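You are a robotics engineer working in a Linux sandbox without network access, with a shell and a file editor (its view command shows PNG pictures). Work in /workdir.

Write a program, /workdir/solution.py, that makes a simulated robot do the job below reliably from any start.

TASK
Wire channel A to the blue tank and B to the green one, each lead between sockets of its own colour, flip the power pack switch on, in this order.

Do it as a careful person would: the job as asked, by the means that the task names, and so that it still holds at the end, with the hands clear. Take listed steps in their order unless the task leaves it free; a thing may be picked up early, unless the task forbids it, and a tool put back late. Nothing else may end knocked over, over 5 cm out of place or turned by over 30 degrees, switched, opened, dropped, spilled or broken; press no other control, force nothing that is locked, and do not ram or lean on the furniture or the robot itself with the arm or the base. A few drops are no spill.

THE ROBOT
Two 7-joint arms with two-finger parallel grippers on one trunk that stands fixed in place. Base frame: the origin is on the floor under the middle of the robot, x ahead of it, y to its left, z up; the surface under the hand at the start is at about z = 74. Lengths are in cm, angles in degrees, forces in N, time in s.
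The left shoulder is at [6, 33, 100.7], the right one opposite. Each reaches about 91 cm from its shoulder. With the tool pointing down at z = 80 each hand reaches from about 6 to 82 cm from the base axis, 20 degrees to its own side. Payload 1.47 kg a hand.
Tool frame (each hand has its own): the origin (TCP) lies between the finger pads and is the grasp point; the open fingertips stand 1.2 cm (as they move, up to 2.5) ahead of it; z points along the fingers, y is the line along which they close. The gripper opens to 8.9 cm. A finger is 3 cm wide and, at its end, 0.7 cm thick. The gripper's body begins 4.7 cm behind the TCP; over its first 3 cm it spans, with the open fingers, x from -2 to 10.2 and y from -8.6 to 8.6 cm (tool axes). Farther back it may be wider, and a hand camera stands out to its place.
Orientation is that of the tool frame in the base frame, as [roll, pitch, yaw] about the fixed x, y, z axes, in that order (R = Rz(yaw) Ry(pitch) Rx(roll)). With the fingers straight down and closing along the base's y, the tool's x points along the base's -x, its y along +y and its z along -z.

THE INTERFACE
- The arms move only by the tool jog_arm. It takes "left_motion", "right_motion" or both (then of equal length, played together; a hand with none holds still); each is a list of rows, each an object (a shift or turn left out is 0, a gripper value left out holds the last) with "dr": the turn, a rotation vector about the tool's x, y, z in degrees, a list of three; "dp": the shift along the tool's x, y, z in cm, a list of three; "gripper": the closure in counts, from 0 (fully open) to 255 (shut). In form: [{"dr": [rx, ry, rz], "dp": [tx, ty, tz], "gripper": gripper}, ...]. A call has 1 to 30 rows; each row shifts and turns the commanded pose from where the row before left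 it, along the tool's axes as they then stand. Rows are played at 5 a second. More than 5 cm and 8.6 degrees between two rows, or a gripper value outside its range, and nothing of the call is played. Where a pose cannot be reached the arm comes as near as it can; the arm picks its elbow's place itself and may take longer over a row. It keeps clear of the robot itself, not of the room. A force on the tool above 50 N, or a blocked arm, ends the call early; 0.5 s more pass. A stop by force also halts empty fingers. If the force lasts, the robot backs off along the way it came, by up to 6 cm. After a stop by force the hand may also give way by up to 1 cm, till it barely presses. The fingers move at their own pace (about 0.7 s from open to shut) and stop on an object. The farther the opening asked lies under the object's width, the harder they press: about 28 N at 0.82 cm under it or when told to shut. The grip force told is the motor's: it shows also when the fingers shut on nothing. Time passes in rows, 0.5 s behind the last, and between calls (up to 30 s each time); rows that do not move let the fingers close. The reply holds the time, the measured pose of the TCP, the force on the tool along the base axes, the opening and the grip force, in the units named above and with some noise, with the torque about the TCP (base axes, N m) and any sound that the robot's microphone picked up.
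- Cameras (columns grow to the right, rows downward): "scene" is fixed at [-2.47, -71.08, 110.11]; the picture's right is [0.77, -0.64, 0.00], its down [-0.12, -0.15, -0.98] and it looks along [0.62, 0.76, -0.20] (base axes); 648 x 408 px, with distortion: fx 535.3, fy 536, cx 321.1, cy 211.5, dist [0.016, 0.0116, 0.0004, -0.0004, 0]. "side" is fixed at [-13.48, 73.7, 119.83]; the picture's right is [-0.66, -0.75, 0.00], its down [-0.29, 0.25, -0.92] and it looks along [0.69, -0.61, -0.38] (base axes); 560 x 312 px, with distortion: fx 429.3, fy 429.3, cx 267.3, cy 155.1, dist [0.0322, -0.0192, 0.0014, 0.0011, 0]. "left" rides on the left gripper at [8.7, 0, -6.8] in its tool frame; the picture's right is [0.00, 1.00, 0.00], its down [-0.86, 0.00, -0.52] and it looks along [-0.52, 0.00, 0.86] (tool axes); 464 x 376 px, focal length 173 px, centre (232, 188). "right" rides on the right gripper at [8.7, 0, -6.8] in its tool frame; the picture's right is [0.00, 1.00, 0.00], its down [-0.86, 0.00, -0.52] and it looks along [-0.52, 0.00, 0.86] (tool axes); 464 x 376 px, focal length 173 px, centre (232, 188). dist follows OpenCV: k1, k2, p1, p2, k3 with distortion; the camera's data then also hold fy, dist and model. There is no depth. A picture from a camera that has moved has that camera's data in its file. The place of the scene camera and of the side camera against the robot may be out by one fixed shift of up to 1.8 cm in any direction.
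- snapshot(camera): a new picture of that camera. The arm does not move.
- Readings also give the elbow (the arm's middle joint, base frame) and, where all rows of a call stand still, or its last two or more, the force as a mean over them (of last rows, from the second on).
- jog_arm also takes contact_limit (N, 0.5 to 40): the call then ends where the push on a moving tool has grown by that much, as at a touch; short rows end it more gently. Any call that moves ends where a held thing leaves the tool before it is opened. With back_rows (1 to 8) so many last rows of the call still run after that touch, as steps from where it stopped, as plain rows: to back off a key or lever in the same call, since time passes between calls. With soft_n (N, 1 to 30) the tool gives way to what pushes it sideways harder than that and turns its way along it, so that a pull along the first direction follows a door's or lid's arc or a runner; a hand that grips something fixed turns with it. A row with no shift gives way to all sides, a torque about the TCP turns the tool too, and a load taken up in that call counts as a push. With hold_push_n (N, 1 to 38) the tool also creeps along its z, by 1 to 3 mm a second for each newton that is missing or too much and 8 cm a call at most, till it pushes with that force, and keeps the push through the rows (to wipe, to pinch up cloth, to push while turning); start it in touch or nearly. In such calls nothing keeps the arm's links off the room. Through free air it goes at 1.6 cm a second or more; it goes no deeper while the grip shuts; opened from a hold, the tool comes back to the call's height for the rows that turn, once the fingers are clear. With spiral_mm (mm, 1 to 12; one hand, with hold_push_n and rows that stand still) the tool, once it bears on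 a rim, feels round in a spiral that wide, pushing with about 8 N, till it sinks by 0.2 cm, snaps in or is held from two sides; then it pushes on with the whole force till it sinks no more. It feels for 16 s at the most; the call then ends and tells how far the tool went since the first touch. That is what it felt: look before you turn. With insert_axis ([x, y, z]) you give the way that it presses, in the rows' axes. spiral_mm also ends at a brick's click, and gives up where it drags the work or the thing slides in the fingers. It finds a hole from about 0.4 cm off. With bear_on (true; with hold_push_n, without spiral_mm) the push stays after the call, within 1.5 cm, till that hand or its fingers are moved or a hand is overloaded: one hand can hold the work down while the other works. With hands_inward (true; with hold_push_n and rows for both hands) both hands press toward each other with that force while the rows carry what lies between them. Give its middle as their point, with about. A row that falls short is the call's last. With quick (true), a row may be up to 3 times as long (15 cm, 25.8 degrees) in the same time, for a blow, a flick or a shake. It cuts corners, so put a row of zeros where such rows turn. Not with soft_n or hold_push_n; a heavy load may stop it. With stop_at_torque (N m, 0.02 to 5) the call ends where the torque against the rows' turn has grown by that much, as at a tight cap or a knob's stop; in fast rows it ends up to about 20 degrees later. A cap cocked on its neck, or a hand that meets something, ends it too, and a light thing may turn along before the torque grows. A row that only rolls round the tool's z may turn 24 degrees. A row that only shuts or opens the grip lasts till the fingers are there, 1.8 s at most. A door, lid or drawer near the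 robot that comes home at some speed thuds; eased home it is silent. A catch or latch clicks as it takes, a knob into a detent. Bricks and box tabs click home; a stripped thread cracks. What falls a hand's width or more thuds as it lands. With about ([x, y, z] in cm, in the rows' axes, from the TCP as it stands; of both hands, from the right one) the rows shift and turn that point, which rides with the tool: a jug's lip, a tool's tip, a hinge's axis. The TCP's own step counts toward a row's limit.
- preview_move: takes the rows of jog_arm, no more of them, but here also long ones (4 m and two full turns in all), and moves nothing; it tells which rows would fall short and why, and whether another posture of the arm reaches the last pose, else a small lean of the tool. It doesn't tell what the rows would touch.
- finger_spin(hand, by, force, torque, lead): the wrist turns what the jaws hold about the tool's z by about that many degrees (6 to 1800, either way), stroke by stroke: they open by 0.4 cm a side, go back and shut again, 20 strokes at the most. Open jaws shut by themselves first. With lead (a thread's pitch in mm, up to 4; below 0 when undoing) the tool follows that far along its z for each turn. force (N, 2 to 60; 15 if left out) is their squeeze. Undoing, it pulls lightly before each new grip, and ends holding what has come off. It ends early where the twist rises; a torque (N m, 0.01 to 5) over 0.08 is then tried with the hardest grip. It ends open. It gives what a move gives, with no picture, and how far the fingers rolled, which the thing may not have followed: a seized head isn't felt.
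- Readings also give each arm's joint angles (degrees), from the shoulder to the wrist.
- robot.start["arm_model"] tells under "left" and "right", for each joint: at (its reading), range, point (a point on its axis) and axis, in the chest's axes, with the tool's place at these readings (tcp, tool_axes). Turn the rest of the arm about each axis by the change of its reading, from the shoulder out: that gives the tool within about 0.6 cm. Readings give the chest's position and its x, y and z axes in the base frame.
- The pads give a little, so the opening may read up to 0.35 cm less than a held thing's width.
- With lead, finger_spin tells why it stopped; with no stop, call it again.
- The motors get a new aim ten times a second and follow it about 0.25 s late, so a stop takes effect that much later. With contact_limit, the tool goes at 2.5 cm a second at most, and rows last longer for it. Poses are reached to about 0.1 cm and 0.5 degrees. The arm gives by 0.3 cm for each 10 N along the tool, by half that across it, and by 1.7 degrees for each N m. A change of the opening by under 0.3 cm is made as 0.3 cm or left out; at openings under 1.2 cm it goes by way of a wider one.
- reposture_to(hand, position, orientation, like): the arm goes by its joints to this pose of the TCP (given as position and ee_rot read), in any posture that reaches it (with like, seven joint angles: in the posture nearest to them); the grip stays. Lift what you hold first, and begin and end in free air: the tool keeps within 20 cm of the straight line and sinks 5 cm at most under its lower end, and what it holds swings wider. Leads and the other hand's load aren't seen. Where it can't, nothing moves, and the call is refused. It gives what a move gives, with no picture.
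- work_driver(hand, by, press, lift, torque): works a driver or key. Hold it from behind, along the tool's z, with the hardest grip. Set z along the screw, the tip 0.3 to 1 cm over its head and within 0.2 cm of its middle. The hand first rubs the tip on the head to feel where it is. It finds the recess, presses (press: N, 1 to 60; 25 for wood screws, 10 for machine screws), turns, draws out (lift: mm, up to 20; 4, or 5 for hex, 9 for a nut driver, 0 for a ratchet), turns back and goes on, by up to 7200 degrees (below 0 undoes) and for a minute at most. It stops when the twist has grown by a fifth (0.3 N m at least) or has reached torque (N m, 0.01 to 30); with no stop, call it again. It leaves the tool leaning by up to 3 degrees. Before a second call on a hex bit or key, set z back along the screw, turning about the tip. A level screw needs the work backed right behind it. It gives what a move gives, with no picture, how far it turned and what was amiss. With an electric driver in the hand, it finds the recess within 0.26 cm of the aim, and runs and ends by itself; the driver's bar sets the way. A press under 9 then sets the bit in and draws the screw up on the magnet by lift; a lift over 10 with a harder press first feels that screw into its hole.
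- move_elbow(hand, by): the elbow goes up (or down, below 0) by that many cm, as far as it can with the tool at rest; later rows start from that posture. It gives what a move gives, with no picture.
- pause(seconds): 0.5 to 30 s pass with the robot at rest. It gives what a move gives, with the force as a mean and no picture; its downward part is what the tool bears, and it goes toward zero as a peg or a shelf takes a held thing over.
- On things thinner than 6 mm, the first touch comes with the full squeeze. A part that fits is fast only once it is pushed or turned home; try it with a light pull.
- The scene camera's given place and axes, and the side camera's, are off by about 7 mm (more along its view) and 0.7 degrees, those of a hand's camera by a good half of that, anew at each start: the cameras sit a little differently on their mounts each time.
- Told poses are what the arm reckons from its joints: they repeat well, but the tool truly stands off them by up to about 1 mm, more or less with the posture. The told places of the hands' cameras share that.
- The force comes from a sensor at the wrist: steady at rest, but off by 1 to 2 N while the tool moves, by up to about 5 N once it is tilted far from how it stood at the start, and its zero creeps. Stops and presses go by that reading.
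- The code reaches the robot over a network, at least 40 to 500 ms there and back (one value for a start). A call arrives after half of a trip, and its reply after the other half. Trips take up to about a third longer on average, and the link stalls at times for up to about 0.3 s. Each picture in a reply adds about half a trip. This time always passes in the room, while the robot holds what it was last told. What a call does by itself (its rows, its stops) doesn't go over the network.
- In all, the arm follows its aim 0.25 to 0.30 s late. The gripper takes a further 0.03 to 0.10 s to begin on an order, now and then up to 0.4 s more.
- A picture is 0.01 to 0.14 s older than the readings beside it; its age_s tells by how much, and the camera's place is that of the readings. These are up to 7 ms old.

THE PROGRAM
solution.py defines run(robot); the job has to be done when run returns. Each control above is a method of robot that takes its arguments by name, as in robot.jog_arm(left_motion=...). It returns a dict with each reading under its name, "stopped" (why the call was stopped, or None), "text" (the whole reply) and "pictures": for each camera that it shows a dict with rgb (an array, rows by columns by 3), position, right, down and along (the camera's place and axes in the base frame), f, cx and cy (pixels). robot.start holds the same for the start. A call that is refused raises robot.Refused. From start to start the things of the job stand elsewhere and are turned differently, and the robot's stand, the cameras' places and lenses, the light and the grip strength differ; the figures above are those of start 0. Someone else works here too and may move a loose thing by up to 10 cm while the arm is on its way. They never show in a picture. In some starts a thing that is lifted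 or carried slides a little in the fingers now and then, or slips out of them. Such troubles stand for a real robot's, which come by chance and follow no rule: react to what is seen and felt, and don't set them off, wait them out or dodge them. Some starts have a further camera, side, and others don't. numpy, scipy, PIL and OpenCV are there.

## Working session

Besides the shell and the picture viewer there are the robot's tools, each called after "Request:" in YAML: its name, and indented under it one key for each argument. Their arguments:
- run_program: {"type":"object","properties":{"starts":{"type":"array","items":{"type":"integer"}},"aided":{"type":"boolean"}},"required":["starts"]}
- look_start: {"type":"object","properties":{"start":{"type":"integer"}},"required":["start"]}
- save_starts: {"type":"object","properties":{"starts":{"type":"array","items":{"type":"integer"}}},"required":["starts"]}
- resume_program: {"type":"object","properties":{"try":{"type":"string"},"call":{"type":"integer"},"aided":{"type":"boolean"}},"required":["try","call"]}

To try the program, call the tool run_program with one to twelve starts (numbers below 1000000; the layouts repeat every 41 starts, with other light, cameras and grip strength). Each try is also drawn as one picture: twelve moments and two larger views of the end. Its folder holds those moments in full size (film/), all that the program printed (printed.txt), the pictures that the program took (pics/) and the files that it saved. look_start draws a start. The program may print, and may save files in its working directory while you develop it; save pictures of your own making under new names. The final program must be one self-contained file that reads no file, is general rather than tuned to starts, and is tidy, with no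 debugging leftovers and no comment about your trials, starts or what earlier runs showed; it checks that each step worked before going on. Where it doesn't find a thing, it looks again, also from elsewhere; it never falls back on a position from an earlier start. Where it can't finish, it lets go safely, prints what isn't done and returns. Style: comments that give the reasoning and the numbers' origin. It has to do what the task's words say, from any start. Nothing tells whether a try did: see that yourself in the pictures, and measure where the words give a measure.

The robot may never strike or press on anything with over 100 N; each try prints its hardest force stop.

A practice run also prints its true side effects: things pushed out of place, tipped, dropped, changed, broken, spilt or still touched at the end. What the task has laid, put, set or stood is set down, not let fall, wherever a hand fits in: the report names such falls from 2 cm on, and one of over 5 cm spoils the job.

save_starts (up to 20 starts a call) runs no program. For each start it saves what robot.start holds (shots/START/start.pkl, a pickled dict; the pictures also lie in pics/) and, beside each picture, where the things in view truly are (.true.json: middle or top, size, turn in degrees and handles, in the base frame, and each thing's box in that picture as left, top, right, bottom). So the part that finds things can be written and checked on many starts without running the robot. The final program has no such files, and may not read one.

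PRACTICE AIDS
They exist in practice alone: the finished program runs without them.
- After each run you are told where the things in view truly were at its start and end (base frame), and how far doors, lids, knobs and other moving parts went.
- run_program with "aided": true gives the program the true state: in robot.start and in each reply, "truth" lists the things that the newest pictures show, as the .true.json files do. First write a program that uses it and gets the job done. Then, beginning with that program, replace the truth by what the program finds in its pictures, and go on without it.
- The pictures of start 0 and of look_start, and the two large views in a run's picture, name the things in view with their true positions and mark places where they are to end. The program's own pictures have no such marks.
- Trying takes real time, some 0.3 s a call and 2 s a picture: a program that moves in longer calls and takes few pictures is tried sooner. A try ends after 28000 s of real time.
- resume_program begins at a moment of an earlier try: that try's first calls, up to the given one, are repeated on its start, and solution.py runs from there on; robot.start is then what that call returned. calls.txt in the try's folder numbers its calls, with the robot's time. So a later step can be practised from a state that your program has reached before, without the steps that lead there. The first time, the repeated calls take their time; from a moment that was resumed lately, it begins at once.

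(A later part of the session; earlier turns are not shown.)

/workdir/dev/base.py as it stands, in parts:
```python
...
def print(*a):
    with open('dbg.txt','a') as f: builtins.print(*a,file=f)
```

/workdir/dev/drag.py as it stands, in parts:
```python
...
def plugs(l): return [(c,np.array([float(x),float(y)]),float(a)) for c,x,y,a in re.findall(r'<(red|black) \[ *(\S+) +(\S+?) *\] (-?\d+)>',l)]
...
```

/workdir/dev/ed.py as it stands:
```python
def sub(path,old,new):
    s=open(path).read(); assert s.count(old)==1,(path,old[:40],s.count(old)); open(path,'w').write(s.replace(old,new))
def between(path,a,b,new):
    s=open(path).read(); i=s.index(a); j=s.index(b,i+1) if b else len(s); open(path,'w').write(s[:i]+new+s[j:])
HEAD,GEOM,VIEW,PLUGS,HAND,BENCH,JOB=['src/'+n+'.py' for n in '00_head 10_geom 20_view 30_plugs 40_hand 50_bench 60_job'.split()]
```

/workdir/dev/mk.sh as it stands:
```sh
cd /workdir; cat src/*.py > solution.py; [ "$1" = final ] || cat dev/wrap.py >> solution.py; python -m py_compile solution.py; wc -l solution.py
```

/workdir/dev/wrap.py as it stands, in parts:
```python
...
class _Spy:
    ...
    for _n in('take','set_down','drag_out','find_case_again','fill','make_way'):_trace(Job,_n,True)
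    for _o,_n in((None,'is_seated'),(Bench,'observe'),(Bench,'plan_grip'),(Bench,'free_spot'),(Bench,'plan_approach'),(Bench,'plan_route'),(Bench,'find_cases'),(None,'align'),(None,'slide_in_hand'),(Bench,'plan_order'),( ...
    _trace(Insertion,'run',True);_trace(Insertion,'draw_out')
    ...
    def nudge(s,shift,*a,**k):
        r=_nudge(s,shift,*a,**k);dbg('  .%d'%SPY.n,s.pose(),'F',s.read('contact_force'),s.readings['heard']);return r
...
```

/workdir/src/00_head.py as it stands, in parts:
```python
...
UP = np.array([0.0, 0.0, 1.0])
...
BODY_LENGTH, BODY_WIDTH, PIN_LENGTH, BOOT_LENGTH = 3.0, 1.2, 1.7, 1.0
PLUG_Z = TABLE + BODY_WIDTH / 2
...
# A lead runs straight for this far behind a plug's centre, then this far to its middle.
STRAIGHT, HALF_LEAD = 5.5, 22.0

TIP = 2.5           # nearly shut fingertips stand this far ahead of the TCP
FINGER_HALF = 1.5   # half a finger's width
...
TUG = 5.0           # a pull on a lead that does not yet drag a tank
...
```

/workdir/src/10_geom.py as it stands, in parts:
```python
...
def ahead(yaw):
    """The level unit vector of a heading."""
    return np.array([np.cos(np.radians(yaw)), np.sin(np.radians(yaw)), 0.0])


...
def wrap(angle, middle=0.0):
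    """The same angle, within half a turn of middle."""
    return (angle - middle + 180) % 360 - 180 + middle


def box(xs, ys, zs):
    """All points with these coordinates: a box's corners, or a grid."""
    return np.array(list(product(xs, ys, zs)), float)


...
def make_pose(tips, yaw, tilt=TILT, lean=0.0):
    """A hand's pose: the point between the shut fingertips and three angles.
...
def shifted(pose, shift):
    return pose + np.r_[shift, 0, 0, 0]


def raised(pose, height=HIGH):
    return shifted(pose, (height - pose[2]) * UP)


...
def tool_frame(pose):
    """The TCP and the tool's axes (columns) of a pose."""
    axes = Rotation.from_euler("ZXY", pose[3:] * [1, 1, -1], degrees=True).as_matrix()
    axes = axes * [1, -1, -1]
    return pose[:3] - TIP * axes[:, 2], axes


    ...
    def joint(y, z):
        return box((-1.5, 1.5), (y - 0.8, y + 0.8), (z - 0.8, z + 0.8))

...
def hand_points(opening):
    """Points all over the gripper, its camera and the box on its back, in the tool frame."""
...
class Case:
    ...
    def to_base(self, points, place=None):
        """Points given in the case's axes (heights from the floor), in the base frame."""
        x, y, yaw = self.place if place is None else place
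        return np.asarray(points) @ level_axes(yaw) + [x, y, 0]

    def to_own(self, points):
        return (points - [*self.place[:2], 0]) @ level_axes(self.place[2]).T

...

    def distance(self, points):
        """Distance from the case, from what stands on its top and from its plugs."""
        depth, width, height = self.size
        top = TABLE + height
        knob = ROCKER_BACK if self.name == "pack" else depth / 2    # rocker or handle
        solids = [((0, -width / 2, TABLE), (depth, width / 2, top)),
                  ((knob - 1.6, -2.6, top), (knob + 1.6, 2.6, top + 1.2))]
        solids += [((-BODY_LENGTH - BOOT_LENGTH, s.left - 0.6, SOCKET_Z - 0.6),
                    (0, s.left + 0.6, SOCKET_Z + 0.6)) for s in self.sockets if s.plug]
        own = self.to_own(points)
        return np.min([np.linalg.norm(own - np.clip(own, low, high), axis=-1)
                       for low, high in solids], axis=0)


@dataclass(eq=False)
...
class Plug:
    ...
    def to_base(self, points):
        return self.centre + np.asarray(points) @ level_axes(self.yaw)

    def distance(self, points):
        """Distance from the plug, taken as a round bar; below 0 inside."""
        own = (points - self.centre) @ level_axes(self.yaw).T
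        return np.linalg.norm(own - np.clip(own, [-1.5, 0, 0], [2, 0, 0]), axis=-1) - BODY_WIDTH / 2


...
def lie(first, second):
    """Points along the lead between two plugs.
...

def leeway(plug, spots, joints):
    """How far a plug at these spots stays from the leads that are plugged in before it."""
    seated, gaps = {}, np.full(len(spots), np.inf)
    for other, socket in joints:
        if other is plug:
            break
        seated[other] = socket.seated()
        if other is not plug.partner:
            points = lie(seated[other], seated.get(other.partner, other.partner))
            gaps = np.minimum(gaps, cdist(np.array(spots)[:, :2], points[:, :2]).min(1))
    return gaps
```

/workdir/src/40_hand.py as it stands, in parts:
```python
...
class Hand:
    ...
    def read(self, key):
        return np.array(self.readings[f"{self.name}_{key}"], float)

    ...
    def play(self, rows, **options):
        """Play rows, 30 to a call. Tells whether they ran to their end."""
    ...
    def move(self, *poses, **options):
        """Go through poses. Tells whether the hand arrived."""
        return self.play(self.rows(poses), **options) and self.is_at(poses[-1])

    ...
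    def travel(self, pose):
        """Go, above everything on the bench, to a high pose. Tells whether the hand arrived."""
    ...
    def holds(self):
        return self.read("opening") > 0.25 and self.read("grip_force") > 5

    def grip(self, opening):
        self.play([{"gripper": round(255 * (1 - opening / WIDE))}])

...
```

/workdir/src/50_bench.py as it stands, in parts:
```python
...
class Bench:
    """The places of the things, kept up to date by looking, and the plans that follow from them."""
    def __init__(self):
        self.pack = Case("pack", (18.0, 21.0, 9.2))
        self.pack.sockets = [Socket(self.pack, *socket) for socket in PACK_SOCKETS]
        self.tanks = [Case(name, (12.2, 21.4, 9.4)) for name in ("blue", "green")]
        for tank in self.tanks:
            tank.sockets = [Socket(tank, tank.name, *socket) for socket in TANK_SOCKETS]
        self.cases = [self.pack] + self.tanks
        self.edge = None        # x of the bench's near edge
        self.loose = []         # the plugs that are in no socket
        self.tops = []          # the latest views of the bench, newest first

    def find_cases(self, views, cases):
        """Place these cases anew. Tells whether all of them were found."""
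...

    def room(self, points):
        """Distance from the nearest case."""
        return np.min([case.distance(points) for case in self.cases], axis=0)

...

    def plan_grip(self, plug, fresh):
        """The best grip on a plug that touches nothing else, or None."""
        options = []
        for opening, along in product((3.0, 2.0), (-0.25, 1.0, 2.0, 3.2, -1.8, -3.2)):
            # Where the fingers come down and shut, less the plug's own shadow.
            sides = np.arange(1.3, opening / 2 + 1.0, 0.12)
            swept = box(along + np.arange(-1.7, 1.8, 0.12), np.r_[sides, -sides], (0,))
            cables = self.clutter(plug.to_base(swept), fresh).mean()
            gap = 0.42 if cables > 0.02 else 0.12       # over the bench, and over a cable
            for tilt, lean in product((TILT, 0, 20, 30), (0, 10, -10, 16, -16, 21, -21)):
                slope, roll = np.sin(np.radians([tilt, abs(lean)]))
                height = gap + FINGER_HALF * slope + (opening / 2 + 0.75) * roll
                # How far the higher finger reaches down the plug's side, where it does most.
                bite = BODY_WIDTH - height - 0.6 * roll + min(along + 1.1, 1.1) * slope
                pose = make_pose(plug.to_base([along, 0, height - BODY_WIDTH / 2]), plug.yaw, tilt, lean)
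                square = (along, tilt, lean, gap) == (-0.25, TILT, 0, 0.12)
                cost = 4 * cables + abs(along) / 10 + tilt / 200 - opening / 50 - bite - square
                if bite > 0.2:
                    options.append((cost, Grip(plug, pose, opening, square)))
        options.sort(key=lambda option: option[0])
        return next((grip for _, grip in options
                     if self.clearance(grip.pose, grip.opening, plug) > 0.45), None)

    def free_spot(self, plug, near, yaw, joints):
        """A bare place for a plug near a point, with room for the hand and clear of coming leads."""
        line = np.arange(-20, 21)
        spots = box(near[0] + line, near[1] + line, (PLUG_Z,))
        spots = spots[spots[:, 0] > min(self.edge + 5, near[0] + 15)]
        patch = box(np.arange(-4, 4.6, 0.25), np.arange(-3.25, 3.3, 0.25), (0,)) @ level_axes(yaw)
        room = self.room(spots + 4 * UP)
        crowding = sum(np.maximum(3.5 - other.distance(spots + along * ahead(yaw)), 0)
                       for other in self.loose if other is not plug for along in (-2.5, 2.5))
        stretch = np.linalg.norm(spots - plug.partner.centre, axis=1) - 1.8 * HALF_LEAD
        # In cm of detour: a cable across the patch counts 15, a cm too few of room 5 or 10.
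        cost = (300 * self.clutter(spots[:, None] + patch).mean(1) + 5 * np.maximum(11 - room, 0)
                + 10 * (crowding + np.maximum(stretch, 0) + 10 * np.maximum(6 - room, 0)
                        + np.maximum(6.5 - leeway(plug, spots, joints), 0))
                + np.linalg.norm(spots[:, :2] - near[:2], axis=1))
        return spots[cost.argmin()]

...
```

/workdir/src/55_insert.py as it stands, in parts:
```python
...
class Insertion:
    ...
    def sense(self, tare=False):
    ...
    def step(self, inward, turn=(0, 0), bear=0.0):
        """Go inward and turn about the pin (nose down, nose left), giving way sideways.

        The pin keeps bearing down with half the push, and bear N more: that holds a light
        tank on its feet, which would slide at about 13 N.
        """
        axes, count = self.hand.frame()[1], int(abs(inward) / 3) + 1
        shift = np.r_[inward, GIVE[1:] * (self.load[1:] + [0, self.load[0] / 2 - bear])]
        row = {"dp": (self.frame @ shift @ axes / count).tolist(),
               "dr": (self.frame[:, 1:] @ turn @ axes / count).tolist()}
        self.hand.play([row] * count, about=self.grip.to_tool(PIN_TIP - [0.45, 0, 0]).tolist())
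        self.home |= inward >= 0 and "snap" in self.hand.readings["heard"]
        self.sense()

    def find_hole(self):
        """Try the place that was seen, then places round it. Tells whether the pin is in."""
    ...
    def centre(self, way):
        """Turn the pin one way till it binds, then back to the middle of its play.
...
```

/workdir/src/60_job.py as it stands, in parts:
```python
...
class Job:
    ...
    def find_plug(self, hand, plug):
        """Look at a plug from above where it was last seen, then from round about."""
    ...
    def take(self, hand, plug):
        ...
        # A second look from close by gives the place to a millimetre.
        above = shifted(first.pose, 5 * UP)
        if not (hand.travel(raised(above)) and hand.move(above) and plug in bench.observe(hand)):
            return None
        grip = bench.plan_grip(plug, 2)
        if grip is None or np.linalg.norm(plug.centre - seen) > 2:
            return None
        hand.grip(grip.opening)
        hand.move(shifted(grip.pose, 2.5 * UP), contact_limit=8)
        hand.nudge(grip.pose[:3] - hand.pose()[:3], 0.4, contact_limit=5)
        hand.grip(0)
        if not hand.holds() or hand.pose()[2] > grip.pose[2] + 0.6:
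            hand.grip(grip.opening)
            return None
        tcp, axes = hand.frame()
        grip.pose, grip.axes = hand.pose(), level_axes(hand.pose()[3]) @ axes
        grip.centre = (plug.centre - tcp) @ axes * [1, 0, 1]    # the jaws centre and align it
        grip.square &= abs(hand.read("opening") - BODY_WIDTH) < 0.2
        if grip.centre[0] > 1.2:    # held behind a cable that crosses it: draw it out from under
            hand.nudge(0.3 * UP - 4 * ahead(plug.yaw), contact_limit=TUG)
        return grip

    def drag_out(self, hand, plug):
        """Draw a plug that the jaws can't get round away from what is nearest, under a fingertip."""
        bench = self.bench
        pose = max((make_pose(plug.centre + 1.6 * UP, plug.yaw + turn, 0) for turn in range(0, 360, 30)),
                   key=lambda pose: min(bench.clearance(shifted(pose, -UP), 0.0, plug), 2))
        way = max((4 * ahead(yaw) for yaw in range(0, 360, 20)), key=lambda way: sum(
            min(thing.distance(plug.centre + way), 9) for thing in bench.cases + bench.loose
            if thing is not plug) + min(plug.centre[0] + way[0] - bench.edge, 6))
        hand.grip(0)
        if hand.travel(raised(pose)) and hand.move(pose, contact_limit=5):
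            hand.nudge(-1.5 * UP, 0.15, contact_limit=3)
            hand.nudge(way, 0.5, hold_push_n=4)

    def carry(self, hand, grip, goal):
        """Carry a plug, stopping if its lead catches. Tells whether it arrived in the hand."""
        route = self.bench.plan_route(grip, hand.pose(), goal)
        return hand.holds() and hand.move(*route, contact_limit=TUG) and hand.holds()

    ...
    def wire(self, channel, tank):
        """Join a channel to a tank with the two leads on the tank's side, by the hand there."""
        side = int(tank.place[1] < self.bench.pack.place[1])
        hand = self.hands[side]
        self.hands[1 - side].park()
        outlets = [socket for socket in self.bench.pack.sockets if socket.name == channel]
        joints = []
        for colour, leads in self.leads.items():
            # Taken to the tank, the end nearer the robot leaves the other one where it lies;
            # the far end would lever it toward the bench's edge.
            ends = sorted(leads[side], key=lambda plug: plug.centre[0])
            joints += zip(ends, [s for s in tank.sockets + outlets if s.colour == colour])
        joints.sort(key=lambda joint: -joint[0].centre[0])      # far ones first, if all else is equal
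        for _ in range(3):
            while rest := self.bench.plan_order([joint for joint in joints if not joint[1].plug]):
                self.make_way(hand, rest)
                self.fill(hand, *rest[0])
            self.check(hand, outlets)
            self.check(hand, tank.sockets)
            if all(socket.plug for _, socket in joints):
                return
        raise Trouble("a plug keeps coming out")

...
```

```bash
cd /workdir && cat > /tmp/e.py <<'EOF'
exec(open('dev/ed.py').read());INS='src/55_insert.py'
# snap also counts while easing off
sub(INS,'''        self.home |= inward >= 0 and "snap" in self.hand.readings["heard"]
        self.sense()
''','''        self.sense()
        self.home |= self.pin[0] > 1 and "snap" in self.hand.readings["heard"]
''')
sub(GEOM,'''    def distance(self, points):
        """Distance from the case, from what stands on its top and from its plugs."""
''','''    def distance(self, points, cable=0.0):
        """Distance from the case, what stands on its top, its plugs and so much of their cables."""
''')
sub(GEOM,'''((-BODY_LENGTH - BOOT_LENGTH, s.left - 0.6''','''((-BODY_LENGTH - BOOT_LENGTH - cable, s.left - 0.6''')
between(GEOM,'def leeway(',None,'''def leeway(plug, spots, joints):
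    """How far a plug at these spots stays from the leads that are plugged in before it.

    A cable hinders most where it hangs from a socket, so farther out it counts as less near.
    """
    seated, gaps = {}, np.full(len(spots), np.inf)
    for other, socket in joints:
        if other is plug:
            break
        seated[other] = socket.seated()
        ends = [end for end in (seated[other], seated.get(other.partner, other.partner))
                if end.centre[2] > PLUG_Z + 1]
        points = lie(*ends) if ends[1:] else ends[0].to_base(box(range(-13, 1), (0,), (0,)))
        out = cdist(points, [end.centre for end in ends]).min(1)
        apart = cdist(np.array(spots)[:, :2], points[:, :2]) + np.maximum(out - 10, 0) / 5
        gaps = np.minimum(gaps, apart.min(1))
    return gaps


''')
between(BENCH,'    def room(','    def plan_grip(','''    def room(self, points, cable=0.0):
        """Distance from the nearest case."""
        return np.min([case.distance(points, cable) for case in self.cases], axis=0)

    def clearance(self, pose, opening, plug):
        """How near a hand comes to anything but this plug, on its way down to a pose."""
        tcp, axes = tool_frame(pose)
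        points = tcp + hand_points(opening) @ axes.T
        return min([self.room(np.r_[points, points + 3 * UP], STIFF).min()]
                   + [other.distance(points).min() for other in self.loose if other is not plug])

    def plan_order(self, joints):
        """Joints in the order that lays leads over the fewest loose plugs, the tank's first.

        The plugs lie before the pack, where mostly a lead from the pack comes near them.
        Other things being equal, a plug near a case goes before a lead can fence it in.
        """
        def cost(order):
            return sum(np.clip(5.5 - leeway(plug, [plug.centre], order)[0], 0, 1)
                       - turn * self.room(plug.centre) / 100 for turn, (plug, _) in enumerate(order))

        return min((sorted(order, key=lambda joint: joint[1].case is self.pack)
                    for order in permutations(joints)), key=cost)

''')
sub(BENCH,'(0, 10, -10, 16, -16, 21, -21)','(0, 10, -10, 16, -16)')
sub(BENCH,'''    def free_spot(''','''    def plan_drag(self, plug):
        """A pose with the flat of the shut fingertips on a plug, and a way into the open."""
        def clear(pose):
            return min(self.clearance(pose, 0.0, plug), 1.2)

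        def merit(option):
            along, offset, _, tilt = option
            pose = place(*option)
            tried = sum(np.linalg.norm((pose - old) / [1, 1, 1, 40, 40, 40]) < 1 for old in self.drags)
            return clear(pose) - tried - (abs(along) + abs(offset) + abs(tilt) / 2) / 10

        def place(along, offset, yaw, tilt):
            return make_pose(plug.to_base([along, 0, BODY_WIDTH / 2]) + offset * ahead(yaw), yaw, tilt)

        def gain(way):
            spot = plug.centre + way
            gaps = [other.distance(spot) for other in self.loose if other is not plug]
            return (np.minimum([*gaps, spot[0] - self.edge], 6).sum()
                    + min(self.room(spot + 4 * UP, STIFF), 9)
                    + 4 * min(clear(shifted(pose, way / parts)) for parts in (1, 2, 4)))

        # The tips hold a plug only a little better than the bench does: at 10 degrees they slip.
        pose = place(*max(product((0, -1, 1), (0, -0.7, 0.7, -1.4, 1.4), range(0, 360, 20), (0, -4, 4)),
                          key=merit))
        self.drags.append(pose)
        return pose, max((5 * ahead(yaw) for yaw in range(0, 360, 20)), key=gain)

    def free_spot(''')
sub(BENCH,'''        self.tops = []          # the latest views of the bench, newest first
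''','''        self.tops = []          # the latest views of the bench, newest first
        self.drags = []         # the poses from which a drag was tried, so that none is repeated
''')
sub(BENCH,'room = self.room(spots + 4 * UP)','room = self.room(spots + 4 * UP, STIFF / 2)')
sub(HEAD,'''STRAIGHT, HALF_LEAD = 5.5, 22.0
''','''STRAIGHT, HALF_LEAD = 5.5, 22.0
STIFF = 3.5                     # this much cable behind a seated plug stops a finger
''')
between(JOB,'    def drag_out(','    def carry(','''    def drag_out(self, hand, plug):
        """Draw a plug that the jaws can't get round into the open, under the fingertips."""
        pose, way = self.bench.plan_drag(plug)
        hand.grip(0)
        if hand.travel(raised(pose)) and hand.move(shifted(pose, 0.8 * UP), contact_limit=8):
            hand.nudge(-1.3 * UP, 0.15, contact_limit=3)
            hand.play([{}] * 3, hold_push_n=8)
            hand.nudge(way, 0.25, hold_push_n=8)
            hand.nudge(UP)

''')
sub(JOB,'''        hand.move(shifted(grip.pose, 2.5 * UP), contact_limit=8)
        hand.nudge(grip.pose[:3] - hand.pose()[:3], 0.4, contact_limit=5)
        hand.grip(0)
        if not hand.holds() or hand.pose()[2] > grip.pose[2] + 0.6:
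            hand.grip(grip.opening)
            return None
''','''        if hand.move(shifted(grip.pose, 2.5 * UP), contact_limit=8):
            hand.nudge(grip.pose[:3] - hand.pose()[:3], 0.4, contact_limit=5)
        if hand.pose()[2] < grip.pose[2] + 0.6:
            hand.grip(0)
        if not hand.holds():
            hand.grip(3.0)
            self.find_plug(hand, plug)
            self.drag_out(hand, plug)       # where it lies, the same grip would fail again
            return None
''')
sub(JOB,'''< 0.2
        if grip.centre[0] > 1.2:    # held behind a cable that crosses it: draw it out from under
            hand.nudge(0.3 * UP - 4 * ahead(plug.yaw), contact_limit=TUG)
''','''< 0.1       # else a cable is caught too
        hand.nudge(0.3 * UP)        # off the bench, so that guarded moves start unloaded
        if grip.centre[0] > 1.2:    # held behind a cable that crosses it: draw it out from under
            hand.nudge(-4 * ahead(plug.yaw), contact_limit=TUG)
''')
sub(JOB,'''        joints.sort(key=lambda joint: -joint[0].centre[0])      # far ones first, if all else is equal
''','')
sub('dev/wrap.py',"(Bench,'plan_grip'),","(Bench,'plan_grip'),(Bench,'plan_drag'),")
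EOF
python /tmp/e.py && sh dev/mk.sh && cat > /tmp/t.py <<'EOF'
exec(open('/workdir/dev/lib.py').read())
import time
b=Bench();b.pack.place=np.array([55.22,-4.63,.64]);b.tanks[0].place=np.array([50.62,22.37,.15]);b.tanks[1].place=np.array([58.4,-30.7,13]);b.edge=25
p=Plug('black',np.array([52.86,-.05,74.6]),-78);b.loose=[p]+[Plug('red',np.array([41.9-i,-2-5*i,74.6]),-99) for i in range(5)]
for x in (52.86,53.6,54.4,50.9):
    p.centre[0]=x;b.drags=[];t=time.time();r=b.plan_drag(p);print(r,b.clearance(r[0],0.,p),time.time()-t,b.plan_grip(p,1) is None)
b.pack.place=np.array([67.58,-.4,-1.94]);b.tanks[1].place=np.array([59.2,-24.5,-18]);b.edge=33
for s in b.tanks[1].sockets:s.plug=1
for c,y in(([57.62,-16.53],12),([56.1,-15.3],21)):
  p=Plug('red',np.array([*c,74.6]),y);b.loose=[p]
  for k in range(2): r=b.plan_drag(p);print(r,b.clearance(r[0],0.,p), b.plan_grip(p,1) is None)
print(len(hand_points(0.)))
EOF
python /tmp/t.py
```

```text
1518 solution.py
(array([ 51.25,   0.93,  75.2 , 180.  ,   0.  ,   0.  ]), array([-4.7 ,  1.71,  0.  ])) 1.2133023224706638 4.937819242477417 True
(array([ 51.99,   0.93,  75.2 , 180.  ,   0.  ,  -4.  ]), array([-5.,  0.,  0.])) 1.1621864691555248 3.999483346939087 True
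(array([54.4 , -0.05, 75.2 ,  0.  ,  0.  ,  0.  ]), array([-5.,  0.,  0.])) 0.0 4.085137128829956 True
(array([ 50.9 ,  -0.05,  75.2 , 180.  ,   0.  ,   0.  ]), array([-3.83,  3.21,  0.  ])) 1.5512679683887731 4.18163800239563 True
(array([ 57.62, -16.53,  75.2 ,   0.  ,   0.  ,   0.  ]), array([-0.87,  4.92,  0.  ])) 0.0 True
(array([ 57.62, -16.53,  75.2 ,  40.  ,   0.  ,   0.  ]), array([-0.87,  4.92,  0.  ])) 0.0 True
(array([ 56.34, -13.92,  75.2 ,  80.  ,   0.  ,   0.  ]), array([-0.87,  4.92,  0.  ])) 0.8259738949606383 True
(array([ 56.34, -13.92,  75.2 , 260.  ,   0.  ,   0.  ]), array([-0.87,  4.92,  0.  ])) 0.8259738949606314 True
4163
```

```bash
cd /workdir && cat > /tmp/e.py <<'EOF'
exec(open('dev/ed.py').read())
sub(GEOM,'''        own = self.to_own(points)
        return np.min([np.linalg.norm(own - np.clip(own, low, high), axis=-1)
                       for low, high in solids], axis=0)
''','''        own = self.to_own(points)
        beyond = np.array([np.maximum(low - own, own - high) for low, high in solids])
        inside = np.minimum(beyond.max(-1), 0)
        return (np.linalg.norm(np.maximum(beyond, 0), axis=-1) + inside).min(0)
''')
between(BENCH,'    def plan_drag(','    def free_spot(','''    def plan_drag(self, plug):
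        """A pose with the flat of the shut fingertips on a plug, and a way into the open."""
        def clear(pose):
            return min(self.clearance(pose, 0.0, plug), 0.8)

        options = []
        # The tips hold a plug only a little better than the bench does: at 10 degrees they slip.
        for along, offset, yaw, tilt in product((0, -1, 1), (0, -0.7, 0.7, -1.4, 1.4),
                                                range(0, 360, 20), (0, -4, 4)):
            tips = plug.to_base([along, 0, BODY_WIDTH / 2]) + offset * ahead(yaw)
            pose = make_pose(tips, yaw, tilt)
            tried = sum(np.linalg.norm(tips - old[:3]) < 0.8 for old in self.drags)
            awkward = (abs(along) + abs(offset) + abs(tilt) / 2) / 12
            options.append((tried / 2 + awkward - clear(pose), pose))
        pose = min(options, key=lambda option: option[0])[1]
        self.drags.append(pose)

        def gain(way):
            spot = plug.centre + way
            gaps = [other.distance(spot) for other in self.loose if other is not plug]
            return (np.minimum([*gaps, spot[0] - self.edge], 6).sum()
                    + min(self.room(spot + 4 * UP, STIFF), 9)
                    + 4 * min(clear(shifted(pose, way / parts)) for parts in (1, 2, 4)))

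        return pose, max((5 * ahead(yaw) for yaw in range(0, 360, 20)), key=gain)

''')
EOF
python /tmp/e.py && sh dev/mk.sh && grep -o "<green black \[[^]]*\]" runs/025_start19/dbg.txt | tail -1 | tee /tmp/g; python - <<'EOF'
import re
g=re.findall(r'-?[\d.]+',open('/tmp/g').read());s=open('/tmp/t.py').read().replace('59.2,-24.5,-18',','.join(g));exec(s)
EOF
```

```text
1518 solution.py
<green black [ 58.9  -24.43 -17.68]
(array([ 51.46,  -0.05,  75.2 , 180.  ,   0.  ,   0.  ]), array([-4.7 ,  1.71,  0.  ])) 1.0370142937259699 6.269114971160889 True
(array([ 52.2 ,  -0.05,  75.2 , 180.  ,   0.  ,  -4.  ]), array([-5.,  0.,  0.])) 0.965213535271082 7.098352909088135 True
(array([52.79,  0.93, 75.2 ,  0.  ,  0.  ,  4.  ]), array([-5.,  0.,  0.])) 0.36223637715465845 7.587336301803589 True
(array([ 50.9 ,  -0.05,  75.2 , 180.  ,   0.  ,   0.  ]), array([-3.83,  3.21,  0.  ])) 1.5512679683887731 5.892089605331421 True
(array([ 57.62, -16.53,  75.2 , 160.  ,   0.  ,   0.  ]), array([0.87, 4.92, 0.  ])) -0.45000000000000284 True
(array([ 58.6 , -16.32,  75.2 , 160.  ,   0.  ,   0.  ]), array([0.87, 4.92, 0.  ])) -0.45000000000000284 True
(array([ 56.34, -13.92,  75.2 ,  80.  ,   0.  ,   0.  ]), array([-0.87,  4.92,  0.  ])) 0.4720211420453213 True
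(array([ 55.41, -14.28,  75.2 ,  80.  ,   0.  ,   0.  ]), array([0.87, 4.92, 0.  ])) 0.3572828250783928 True
4163
```

Request:
run_program:
  starts: [9,16,19,43,45,47,51,54,58]

```text
start 9: the program ran to its end; ended at 580 s after 352 calls; force stops 0; side effects: none; picture: runs/027_start9/film.png
truly, at the start (base frame, cm): red lead middle [42.2, 34.0, 74.2]; red plug middle [37.2, 18.9, 74.6], turned 82.0 degrees; red plug middle [42.1, 18.1, 74.6], turned 84.0 degrees; black lead middle [57.2, 14.5, 74.2]; black plug middle [52.2, -0.6, 74.6], turned 84.0 degrees; black plug middle [57.1, -1.4, 74.6], turned 78.0 degrees; black lead middle [49.2, -12.2, 74.2]; black plug middle [42.7, 1.4, 74.6], turned 128.0 degrees; black plug middle [47.0, 3.9, 74.6], turned 113.0 degrees; red lead middle [68.0, -34.0, 74.2]; red plug middle [57.3, -22.3, 74.6], turned 128.0 degrees; red plug middle [61.5, -19.5, 74.6], turned 123.0 degrees; power pack switch middle [68.1, -0.5, 83.4], turned to -12.0 degrees (shut -12.0, open 12.0)
truly, at the end (base frame, cm): red lead middle [52.3, 10.7, 76.0]; red plug middle [66.7, 19.1, 78.8], turned 145.0 degrees; red plug middle [64.3, 2.0, 78.8], turned 115.0 degrees; black lead middle [56.0, 21.4, 76.1]; black plug middle [60.1, 29.2, 78.8], turned 131.0 degrees; black plug middle [63.8, 6.2, 78.8], turned 138.0 degrees; black lead middle [54.7, -15.2, 75.7]; black plug middle [69.9, -19.7, 78.8], turned -40.0 degrees; black plug middle [65.0, -3.8, 78.8], turned -21.0 degrees; red lead middle [65.0, -26.9, 76.0]; red plug middle [68.6, -31.6, 78.8], turned 65.0 degrees; red plug middle [65.5, -7.9, 78.8], turned 39.0 degrees; power pack switch middle [68.2, -0.4, 83.4], turned to 12.0 degrees (shut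 -12.0, open 12.0); blue blotting tank middle [69.5, 28.1, 79.3], turned -57.0 degrees
truly, parts that move: power pack switch turns from -12 (shut) to 12 (open) degrees: -12 at the start, -12 to 12 on the way, 12 at the end
Done: finding the things
Done: wiring channel A to the blue tank
Done: wiring channel B to the green tank
Done: switching the power pack on

start 16: the program ran to its end; ended at 584 s after 359 calls; force stops 0; side effects: none; picture: runs/027_start16/film.png
truly, at the start (base frame, cm): red lead middle [41.6, 12.9, 74.2]; red plug middle [36.5, -2.7, 74.6], turned 71.0 degrees; red plug middle [41.8, -2.5, 74.6], turned 87.0 degrees; black lead middle [48.6, 15.7, 74.3]; black plug middle [46.1, 0.7, 74.6], turned 46.0 degrees; black plug middle [50.9, -0.6, 74.6], turned 69.0 degrees; black lead middle [42.9, -37.7, 74.3]; black plug middle [35.1, -23.9, 74.6], turned -66.0 degrees; black plug middle [40.1, -22.0, 74.6], turned 128.0 degrees; red lead middle [41.6, -27.5, 74.3]; red plug middle [39.1, -12.2, 74.6], turned 32.0 degrees; red plug middle [42.4, -11.8, 74.6], turned 69.0 degrees; power pack switch middle [57.6, -4.5, 83.4], turned to -12.0 degrees (shut -12.0, open 12.0); blue blotting tank middle [56.7, 22.4, 79.3], turned -90.0 degrees; power pack middle [64.3, -4.5, 78.6], turned -89.0 degrees; green blotting tank middle [64.3, -29.3, 79.3], turned -77.0 degrees
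truly, at the end (base frame, cm): red lead middle [38.5, 5.7, 76.1]; red plug middle [49.5, 16.3, 78.8], turned 158.0 degrees; red plug middle [54.1, -1.7, 78.8], turned -178.0 degrees; black lead middle [46.0, 20.2, 75.8]; black plug middle [49.5, 28.3, 78.8], turned 99.0 degrees; black plug middle [54.1, 2.5, 78.8], turned 106.0 degrees; black lead middle [43.6, -20.2, 75.9]; black plug middle [55.8, -25.1, 78.8], turned 66.0 degrees; black plug middle [54.2, -7.5, 78.8], turned -52.0 degrees; red lead middle [44.8, -26.0, 76.2]; red plug middle [58.6, -36.8, 78.8], turned -18.0 degrees; red plug middle [54.2, -11.7, 78.8], turned -161.0 degrees; power pack switch middle [57.8, -4.5, 83.4], turned to 12.0 degrees (shut -12.0, open 12.0); blue blotting tank middle [56.7, 22.4, 79.3], turned -90.0 degrees; green blotting tank middle [64.3, -29.3, 79.3], turned -77.0 degrees
truly, parts that move: power pack switch turns from -12 (shut) to 12 (open) degrees: -12 at the start, -12 to 12 on the way, 12 at the end
Done: finding the things
Done: wiring channel A to the blue tank
Done: wiring channel B to the green tank
Done: switching the power pack on

start 19: the program ran to its end; ended at 672 s after 352 calls; force stops 0; side effects: none; picture: runs/027_start19/film.png
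truly, at the start (base frame, cm): red lead middle [36.6, 17.5, 74.2]; red plug middle [34.9, 1.7, 74.6], turned 94.0 degrees; red plug middle [39.9, 2.0, 74.6], turned 96.0 degrees; black lead middle [58.4, 16.5, 74.2]; black plug middle [48.7, 4.0, 74.6], turned 65.0 degrees; black plug middle [53.0, 1.6, 74.6], turned 59.0 degrees; black lead middle [38.9, -26.7, 74.3]; black plug middle [37.0, -10.7, 74.6], turned 93.0 degrees; black plug middle [41.6, -11.3, 74.6], turned -64.0 degrees; red lead middle [45.3, -22.9, 74.3]; red plug middle [48.0, -7.3, 74.6], turned 28.0 degrees; red plug middle [52.9, -8.9, 74.6], turned 88.0 degrees; power pack switch middle [69.9, -0.4, 83.4], turned to -12.0 degrees (shut -12.0, open 12.0)
truly, at the end (base frame, cm): red lead middle [49.7, 6.8, 76.1]; red plug middle [59.1, 18.1, 78.8], turned -123.0 degrees; red plug middle [66.5, 2.6, 78.8], turned 166.0 degrees; black lead middle [59.0, 22.1, 75.3]; black plug middle [56.9, 29.9, 78.8], turned -60.0 degrees; black plug middle [66.7, 6.7, 78.8], turned 92.0 degrees; black lead middle [49.6, -8.3, 76.2]; black plug middle [59.7, -18.4, 78.8], turned 32.0 degrees; black plug middle [66.4, -3.2, 78.8], turned 74.0 degrees; red lead middle [50.0, -14.3, 76.1]; red plug middle [56.0, -29.8, 78.8], turned 56.0 degrees; red plug middle [66.2, -7.4, 78.8], turned 45.0 degrees; power pack switch middle [70.1, -0.4, 83.4], turned to 12.0 degrees (shut -12.0, open 12.0); green blotting tank middle [64.8, -26.3, 79.3], turned -108.0 degrees; blue blotting tank middle [65.1, 25.4, 79.3], turned -79.0 degrees
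truly, parts that move: power pack switch turns from -12 (shut) to 12 (open) degrees: -12 at the start, -12 to 12 on the way, 12 at the end
Done: finding the things
Done: wiring channel A to the blue tank
Done: wiring channel B to the green tank
Done: switching the power pack on

start 43: the program ran to its end; ended at 622 s after 380 calls; force stops 0; side effects: none; picture: runs/027_start43/film.png
truly, at the start (base frame, cm): red lead middle [46.2, 42.3, 74.2]; red plug middle [34.6, 31.5, 74.6], turned 51.0 degrees; red plug middle [38.6, 28.4, 74.6], turned 63.0 degrees; black lead middle [33.5, 32.8, 74.4]; black plug middle [40.1, 18.6, 74.6], turned 137.0 degrees; black plug middle [44.1, 21.6, 74.6], turned -155.0 degrees; black lead middle [29.5, -18.4, 74.3]; black plug middle [29.0, -2.7, 74.6], turned -99.0 degrees; black plug middle [33.6, -3.0, 74.6], turned -103.0 degrees; red lead middle [31.6, -7.4, 74.3]; red plug middle [38.6, 6.6, 74.6], turned 3.0 degrees; red plug middle [42.8, 4.1, 74.6], turned 15.0 degrees; power pack switch middle [60.3, 10.9, 83.4], turned to -12.0 degrees (shut -12.0, open 12.0); blue blotting tank middle [63.5, 35.5, 79.3], turned -91.0 degrees
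truly, at the end (base frame, cm): red lead middle [42.6, 21.4, 76.1]; red plug middle [56.3, 29.6, 78.8], turned 139.0 degrees; red plug middle [56.5, 13.4, 78.8], turned -140.0 degrees; black lead middle [45.0, 29.6, 76.3]; black plug middle [56.5, 41.6, 78.8], turned 159.0 degrees; black plug middle [56.1, 17.5, 78.8], turned 110.0 degrees; black lead middle [46.3, -4.6, 76.2]; black plug middle [60.7, -9.4, 78.8], turned 59.0 degrees; black plug middle [57.2, 7.6, 78.8], turned 87.0 degrees; red lead middle [45.9, -8.4, 76.1]; red plug middle [58.6, -21.2, 78.8], turned -32.0 degrees; red plug middle [57.7, 3.4, 78.8], turned 72.0 degrees; power pack switch middle [60.5, 10.9, 83.4], turned to 12.0 degrees (shut -12.0, open 12.0); blue blotting tank middle [63.7, 35.5, 79.3], turned -91.0 degrees
truly, parts that move: power pack switch turns from -12 (shut) to 12 (open) degrees: -12 at the start, -12 to 12 on the way, 12 at the end
Done: finding the things
Done: wiring channel A to the blue tank
Done: wiring channel B to the green tank
Done: switching the power pack on

start 45: the program ran to its end; ended at 592 s after 311 calls; force stops 0; side effects: none; picture: runs/027_start45/film.png
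truly, at the start (base frame, cm): red lead middle [39.6, 40.2, 74.2]; red plug middle [33.0, 25.8, 74.6], turned 76.0 degrees; red plug middle [37.8, 24.4, 74.6], turned 78.0 degrees; black lead middle [48.7, 25.1, 74.2]; black plug middle [40.1, 11.8, 74.6], turned 70.0 degrees; black plug middle [44.7, 9.8, 74.6], turned 64.0 degrees; black lead middle [37.1, -13.6, 74.3]; black plug middle [31.8, 1.4, 74.6], turned 83.0 degrees; black plug middle [36.7, 2.3, 74.6], turned 133.0 degrees; red lead middle [42.1, -24.5, 74.3]; red plug middle [42.5, -8.7, 74.6], turned -102.0 degrees; red plug middle [47.3, -9.5, 74.6], turned 72.0 degrees; power pack switch middle [59.1, 5.1, 83.4], turned to -12.0 degrees (shut -12.0, open 12.0)
truly, at the end (base frame, cm): red lead middle [42.7, 16.4, 76.1]; red plug middle [56.9, 25.5, 78.8], turned -148.0 degrees; red plug middle [55.0, 7.0, 78.8], turned -174.0 degrees; black lead middle [50.9, 27.9, 76.0]; black plug middle [56.9, 37.5, 78.8], turned 99.0 degrees; black plug middle [54.0, 11.1, 78.8], turned -96.0 degrees; black lead middle [46.5, -11.3, 76.1]; black plug middle [62.1, -15.9, 78.8], turned 63.0 degrees; black plug middle [56.5, 1.4, 78.8], turned 84.0 degrees; red lead middle [48.0, -16.9, 76.3]; red plug middle [62.2, -27.8, 78.8], turned 32.0 degrees; red plug middle [57.6, -2.7, 78.8], turned 73.0 degrees; power pack switch middle [59.2, 5.1, 83.4], turned to 12.0 degrees (shut -12.0, open 12.0); blue blotting tank middle [64.1, 31.5, 79.3], turned -90.0 degrees
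truly, parts that move: power pack switch turns from -12 (shut) to 12 (open) degrees: -12 at the start, -12 to 12 on the way, 12 at the end
Done: finding the things
Done: wiring channel A to the blue tank
Done: wiring channel B to the green tank
Done: switching the power pack on

start 47: the program ran to its end; ended at 518 s after 323 calls; force stops 0; side effects: none; picture: runs/027_start47/film.png
truly, at the start (base frame, cm): red lead middle [42.8, 31.3, 74.2]; red plug middle [40.2, 15.6, 74.6], turned 91.0 degrees; red plug middle [45.2, 15.6, 74.6], turned 93.0 degrees; black lead middle [64.2, 27.3, 74.2]; black plug middle [52.4, 16.7, 74.6], turned 53.0 degrees; black plug middle [56.3, 13.6, 74.6], turned 44.0 degrees; black lead middle [50.1, -15.0, 74.2]; black plug middle [41.7, -1.5, 74.6], turned 120.0 degrees; black plug middle [46.4, 0.4, 74.6], turned 106.0 degrees; red lead middle [62.3, -18.5, 74.2]; red plug middle [56.0, -4.0, 74.6], turned 109.0 degrees; red plug middle [60.9, -2.7, 74.6], turned 104.0 degrees; power pack switch middle [68.4, 10.6, 83.4], turned to -12.0 degrees (shut -12.0, open 12.0)
truly, at the end (base frame, cm): red lead middle [49.8, 20.1, 76.1]; red plug middle [62.7, 29.5, 78.8], turned 178.0 degrees; red plug middle [64.8, 13.4, 78.8], turned 169.0 degrees; black lead middle [61.7, 31.6, 75.3]; black plug middle [60.2, 41.2, 78.8], turned -80.0 degrees; black plug middle [64.6, 17.5, 78.8], turned 92.0 degrees; black lead middle [54.2, -3.7, 76.1]; black plug middle [69.7, -8.9, 78.8], turned 36.0 degrees; black plug middle [65.0, 7.6, 78.8], turned 69.0 degrees; red lead middle [56.3, -10.6, 76.2]; red plug middle [71.1, -20.8, 78.8], turned 59.0 degrees; red plug middle [65.2, 3.4, 78.8], turned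 63.0 degrees; power pack switch middle [68.5, 10.6, 83.4], turned to 12.0 degrees (shut -12.0, open 12.0); blue blotting tank middle [68.5, 36.9, 79.3], turned -78.0 degrees
truly, parts that move: power pack switch turns from -12 (shut) to 12 (open) degrees: -12 at the start, -12 to 12 on the way, 12 at the end
Done: finding the things
Done: wiring channel A to the blue tank
Done: wiring channel B to the green tank
Done: switching the power pack on

start 51: the program ran to its end; ended at 795 s after 462 calls; force stops 1, the hardest at 50 N; side effects: none; picture: runs/027_start51/film.png
truly, at the start (base frame, cm): red lead middle [36.9, 26.0, 74.2]; red plug middle [37.2, 10.1, 74.6], turned 102.0 degrees; red plug middle [42.2, 11.0, 74.6], turned 103.0 degrees; black lead middle [48.0, 13.1, 74.2]; black plug middle [43.4, -2.1, 74.6], turned 86.0 degrees; black plug middle [48.3, -2.8, 74.6], turned 80.0 degrees; black lead middle [31.5, -25.5, 73.4]; black plug middle [36.0, -10.3, 74.6], turned -48.0 degrees; black plug middle [40.5, -12.5, 74.6], turned -20.0 degrees; red lead middle [44.8, -30.2, 74.2]; red plug middle [48.5, -14.8, 74.6], turned 73.0 degrees; red plug middle [53.1, -16.7, 74.6], turned 67.0 degrees; power pack switch middle [62.8, -5.4, 83.4], turned to -12.0 degrees (shut -12.0, open 12.0)
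truly, at the end (base frame, cm): red lead middle [45.3, 6.3, 76.7]; red plug middle [58.8, 14.4, 78.8], turned -178.0 degrees; red plug middle [58.9, -3.0, 78.8], turned -82.0 degrees; black lead middle [50.7, 17.6, 76.2]; black plug middle [56.6, 26.2, 78.8], turned 108.0 degrees; black plug middle [58.3, 1.2, 78.8], turned 151.0 degrees; black lead middle [51.1, -21.2, 76.2]; black plug middle [66.9, -23.2, 78.8], turned -32.0 degrees; black plug middle [59.7, -8.7, 78.8], turned -35.0 degrees; red lead middle [50.6, -25.8, 76.2]; red plug middle [65.9, -35.2, 78.8], turned 9.0 degrees; red plug middle [60.3, -12.9, 78.8], turned 46.0 degrees; power pack switch middle [62.9, -5.3, 83.4], turned to 12.0 degrees (shut -12.0, open 12.0); blue blotting tank middle [64.8, 21.7, 79.3], turned -79.0 degrees
truly, parts that move: power pack switch turns from -12 (shut) to 12 (open) degrees: -12 at the start, -12 to 12 on the way, 12 at the end
Done: finding the things
Done: wiring channel A to the blue tank
Done: wiring channel B to the green tank
Done: switching the power pack on

start 54: the program ran to its end; ended at 641 s after 361 calls; force stops 0; side effects: none; picture: runs/027_start54/film.png
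truly, at the start (base frame, cm): red lead middle [47.3, 32.0, 74.2]; red plug middle [36.7, 20.2, 74.6], turned 59.0 degrees; red plug middle [40.9, 17.5, 74.6], turned 60.0 degrees; black lead middle [62.6, 19.4, 78.4]; black plug middle [53.8, 8.3, 74.6], turned -170.0 degrees; black plug middle [58.2, 5.9, 74.6], turned 37.0 degrees; black lead middle [38.7, -20.7, 74.2]; black plug middle [39.0, -4.8, 74.6], turned 87.0 degrees; black plug middle [43.9, -5.7, 74.6], turned 74.0 degrees; red lead middle [55.5, -24.9, 74.2]; red plug middle [54.4, -9.1, 74.6], turned 90.0 degrees; red plug middle [59.3, -9.5, 74.6], turned 85.0 degrees; power pack switch middle [67.7, 4.6, 83.4], turned to -12.0 degrees (shut -12.0, open 12.0)
truly, at the end (base frame, cm): red lead middle [50.0, 15.8, 76.0]; red plug middle [63.4, 24.5, 78.8], turned 150.0 degrees; red plug middle [64.4, 7.8, 78.8], turned 153.0 degrees; black lead middle [60.3, 29.8, 81.5]; black plug middle [61.0, 36.2, 78.8], turned -159.0 degrees; black plug middle [64.7, 12.0, 78.8], turned 94.0 degrees; black lead middle [54.4, -9.6, 76.2]; black plug middle [70.1, -15.4, 78.8], turned -51.0 degrees; black plug middle [63.9, 2.0, 78.8], turned -49.0 degrees; red lead middle [54.3, -15.3, 76.1]; red plug middle [68.6, -27.3, 78.8], turned 57.0 degrees; red plug middle [63.6, -2.2, 78.8], turned 39.0 degrees; power pack switch middle [67.8, 4.6, 83.4], turned to 12.0 degrees (shut -12.0, open 12.0); blue blotting tank middle [69.3, 31.8, 79.3], turned -78.0 degrees
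truly, parts that move: power pack switch turns from -12 (shut) to 12 (open) degrees: -12 at the start, -12 to 12 on the way, 12 at the end
Done: finding the things
Done: wiring channel A to the blue tank
Done: wiring channel B to the green tank
Done: switching the power pack on

start 58: the program ran to its end; ended at 518 s after 325 calls; force stops 0; side effects: none; picture: runs/027_start58/film.png
truly, at the start (base frame, cm): red lead middle [28.6, 22.9, 74.2]; red plug middle [28.7, 7.0, 74.6], turned 101.0 degrees; red plug middle [33.6, 7.8, 74.6], turned 103.0 degrees; black lead middle [47.2, 27.8, 74.2]; black plug middle [36.7, 15.9, 74.6], turned 61.0 degrees; black plug middle [40.9, 13.2, 74.6], turned 55.0 degrees; black lead middle [39.0, -17.4, 74.3]; black plug middle [29.6, -4.9, 74.6], turned 97.0 degrees; black plug middle [33.9, -2.2, 74.6], turned 116.0 degrees; red lead middle [35.3, -19.3, 74.4]; red plug middle [40.9, -4.8, 74.6], turned -121.0 degrees; red plug middle [45.4, -6.9, 74.6], turned -114.0 degrees; power pack switch middle [59.0, 0.4, 83.4], turned to -12.0 degrees (shut -12.0, open 12.0); blue blotting tank middle [55.8, 26.5, 79.3], turned -78.0 degrees
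truly, at the end (base frame, cm): red lead middle [39.1, 7.8, 76.1]; red plug middle [50.0, 19.1, 78.8], turned -157.0 degrees; red plug middle [55.1, 2.8, 78.8], turned 126.0 degrees; black lead middle [47.4, 24.7, 75.6]; black plug middle [47.5, 30.8, 78.8], turned 148.0 degrees; black plug middle [54.4, 6.9, 78.8], turned 115.0 degrees; black lead middle [41.3, -12.2, 75.9]; black plug middle [53.5, -16.5, 78.8], turned -6.0 degrees; black plug middle [56.0, -3.0, 78.8], turned 57.0 degrees; red lead middle [40.7, -14.2, 76.4]; red plug middle [50.0, -28.0, 78.8], turned -66.0 degrees; red plug middle [56.6, -7.1, 78.8], turned 19.0 degrees; power pack switch middle [59.1, 0.4, 83.4], turned to 12.0 degrees (shut -12.0, open 12.0); blue blotting tank middle [55.9, 26.5, 79.3], turned -78.0 degrees; green blotting tank middle [58.7, -24.3, 79.3], turned -107.0 degrees
truly, parts that move: power pack switch turns from -12 (shut) to 12 (open) degrees: -12 at the start, -12 to 12 on the way, 12 at the end
Done: finding the things
Done: wiring channel A to the blue tank
Done: wiring channel B to the green tank
Done: switching the power pack on
```

```bash
cd /workdir && python dev/sum.py 027 | sed -E 's/\[p[^]]* ok\]/OK/g' | grep -vE '^ #[0-9]+  [A-Z]+ [A-Z]+: T s[-0-9.]+ OK( $|.*click)' | cut -c1-420
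```

```text
027_start16 t 584/1022 
 #79  A BLACK: drag_out#82 <#87 drag_out/nudge/nudge stopped in row 8 (left> take- T s-0.16 OK 
 #234  B BLACK: t(l0,t20,z74.9) set_down#245 T s0.06 OK 
 #286  B RED: t(l-0,t-0,z74.5) set_down#297 T s0.12 OK 0.18 -4.51 84.26  0.8   0.   25.2 ] F [-2.  -2.6  7.6] click
   Done: switching the power pack on
027_start19 t 672/1056 
 #189  GREEN BLACK: T s0.18 wedge OK 
 #227  T set_down#238 B RED: t(l0,t-0,z74.2) set_down#255 T s0.10 OK 
   Done: switching the power pack on
027_start43 t 622/1129 
 #11  BLUE BLACK: T s-0.42 set_down#25 T s-0.28 OK 
 #65  t(l-0,t0,z74.1) set_down#76 BLUE RED: T s0.10 OK 
 #152  A RED: T s0.12 miss miss wedge OK 
 #314  B BLACK: T s0.00 miss miss OK 2.82 11.19 84.15  6.4   0.   25.5 ] F [ 1.1 -0.6  4.6] click
   Done: switching the power pack on
027_start45 t 592/931 
   Done: switching the power pack on
027_start47 t 518/857 
 #11  BLUE BLACK: T s0.18 wedge wedge OK 
   Done: switching the power pack on
027_start51 t 796/1470 
 #47  T set_down#58 BLUE RED: t(l0,t0,z74.1) set_down#75 t(l-0,t-0,z74.1) set_down#98 t(l0,t-0,z74.2) set_down#121 t(l0,t-0,z74.1) set_down#144 T s0.12 OK <#191 check/travel thud> 
 #226  A RED: drag_out#229 <#234 drag_out/nudge/nudge stopped in row 9 (left> take- drag_out#240 <#245 drag_out/nudge/nudge stopped in row 9 (left> <#247 drag_out/nudge/nudge stopped in row 11 (lef> take- t(l0,t30,z74.9) set_down#259 T s0.14 OK 
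   Done: switching the power pack on
027_start54 t 641/1000 
 #78  T set_down#89 A BLACK: t(l-0,t0,z74.2) set_down#106 T s0.04 OK 
 #220  T set_down#231 GREEN BLACK: T s0.04 OK 
   Done: switching the power pack on
027_start58 t 518/845 
 #44  T set_down#55 BLUE RED: T s0.10 OK 
   Done: switching the power pack on
027_start9 t 580/954 
 #44  BLUE RED: T s0.16 [p6 r5 t8.5 d1.62 F18,6,8 M-3,-0] OK 
 #89  T set_down#100 A BLACK: T s-0.12 OK 
 #215  T set_down#226 GREEN BLACK: T s-0.02 OK 
   Done: switching the power pack on
```

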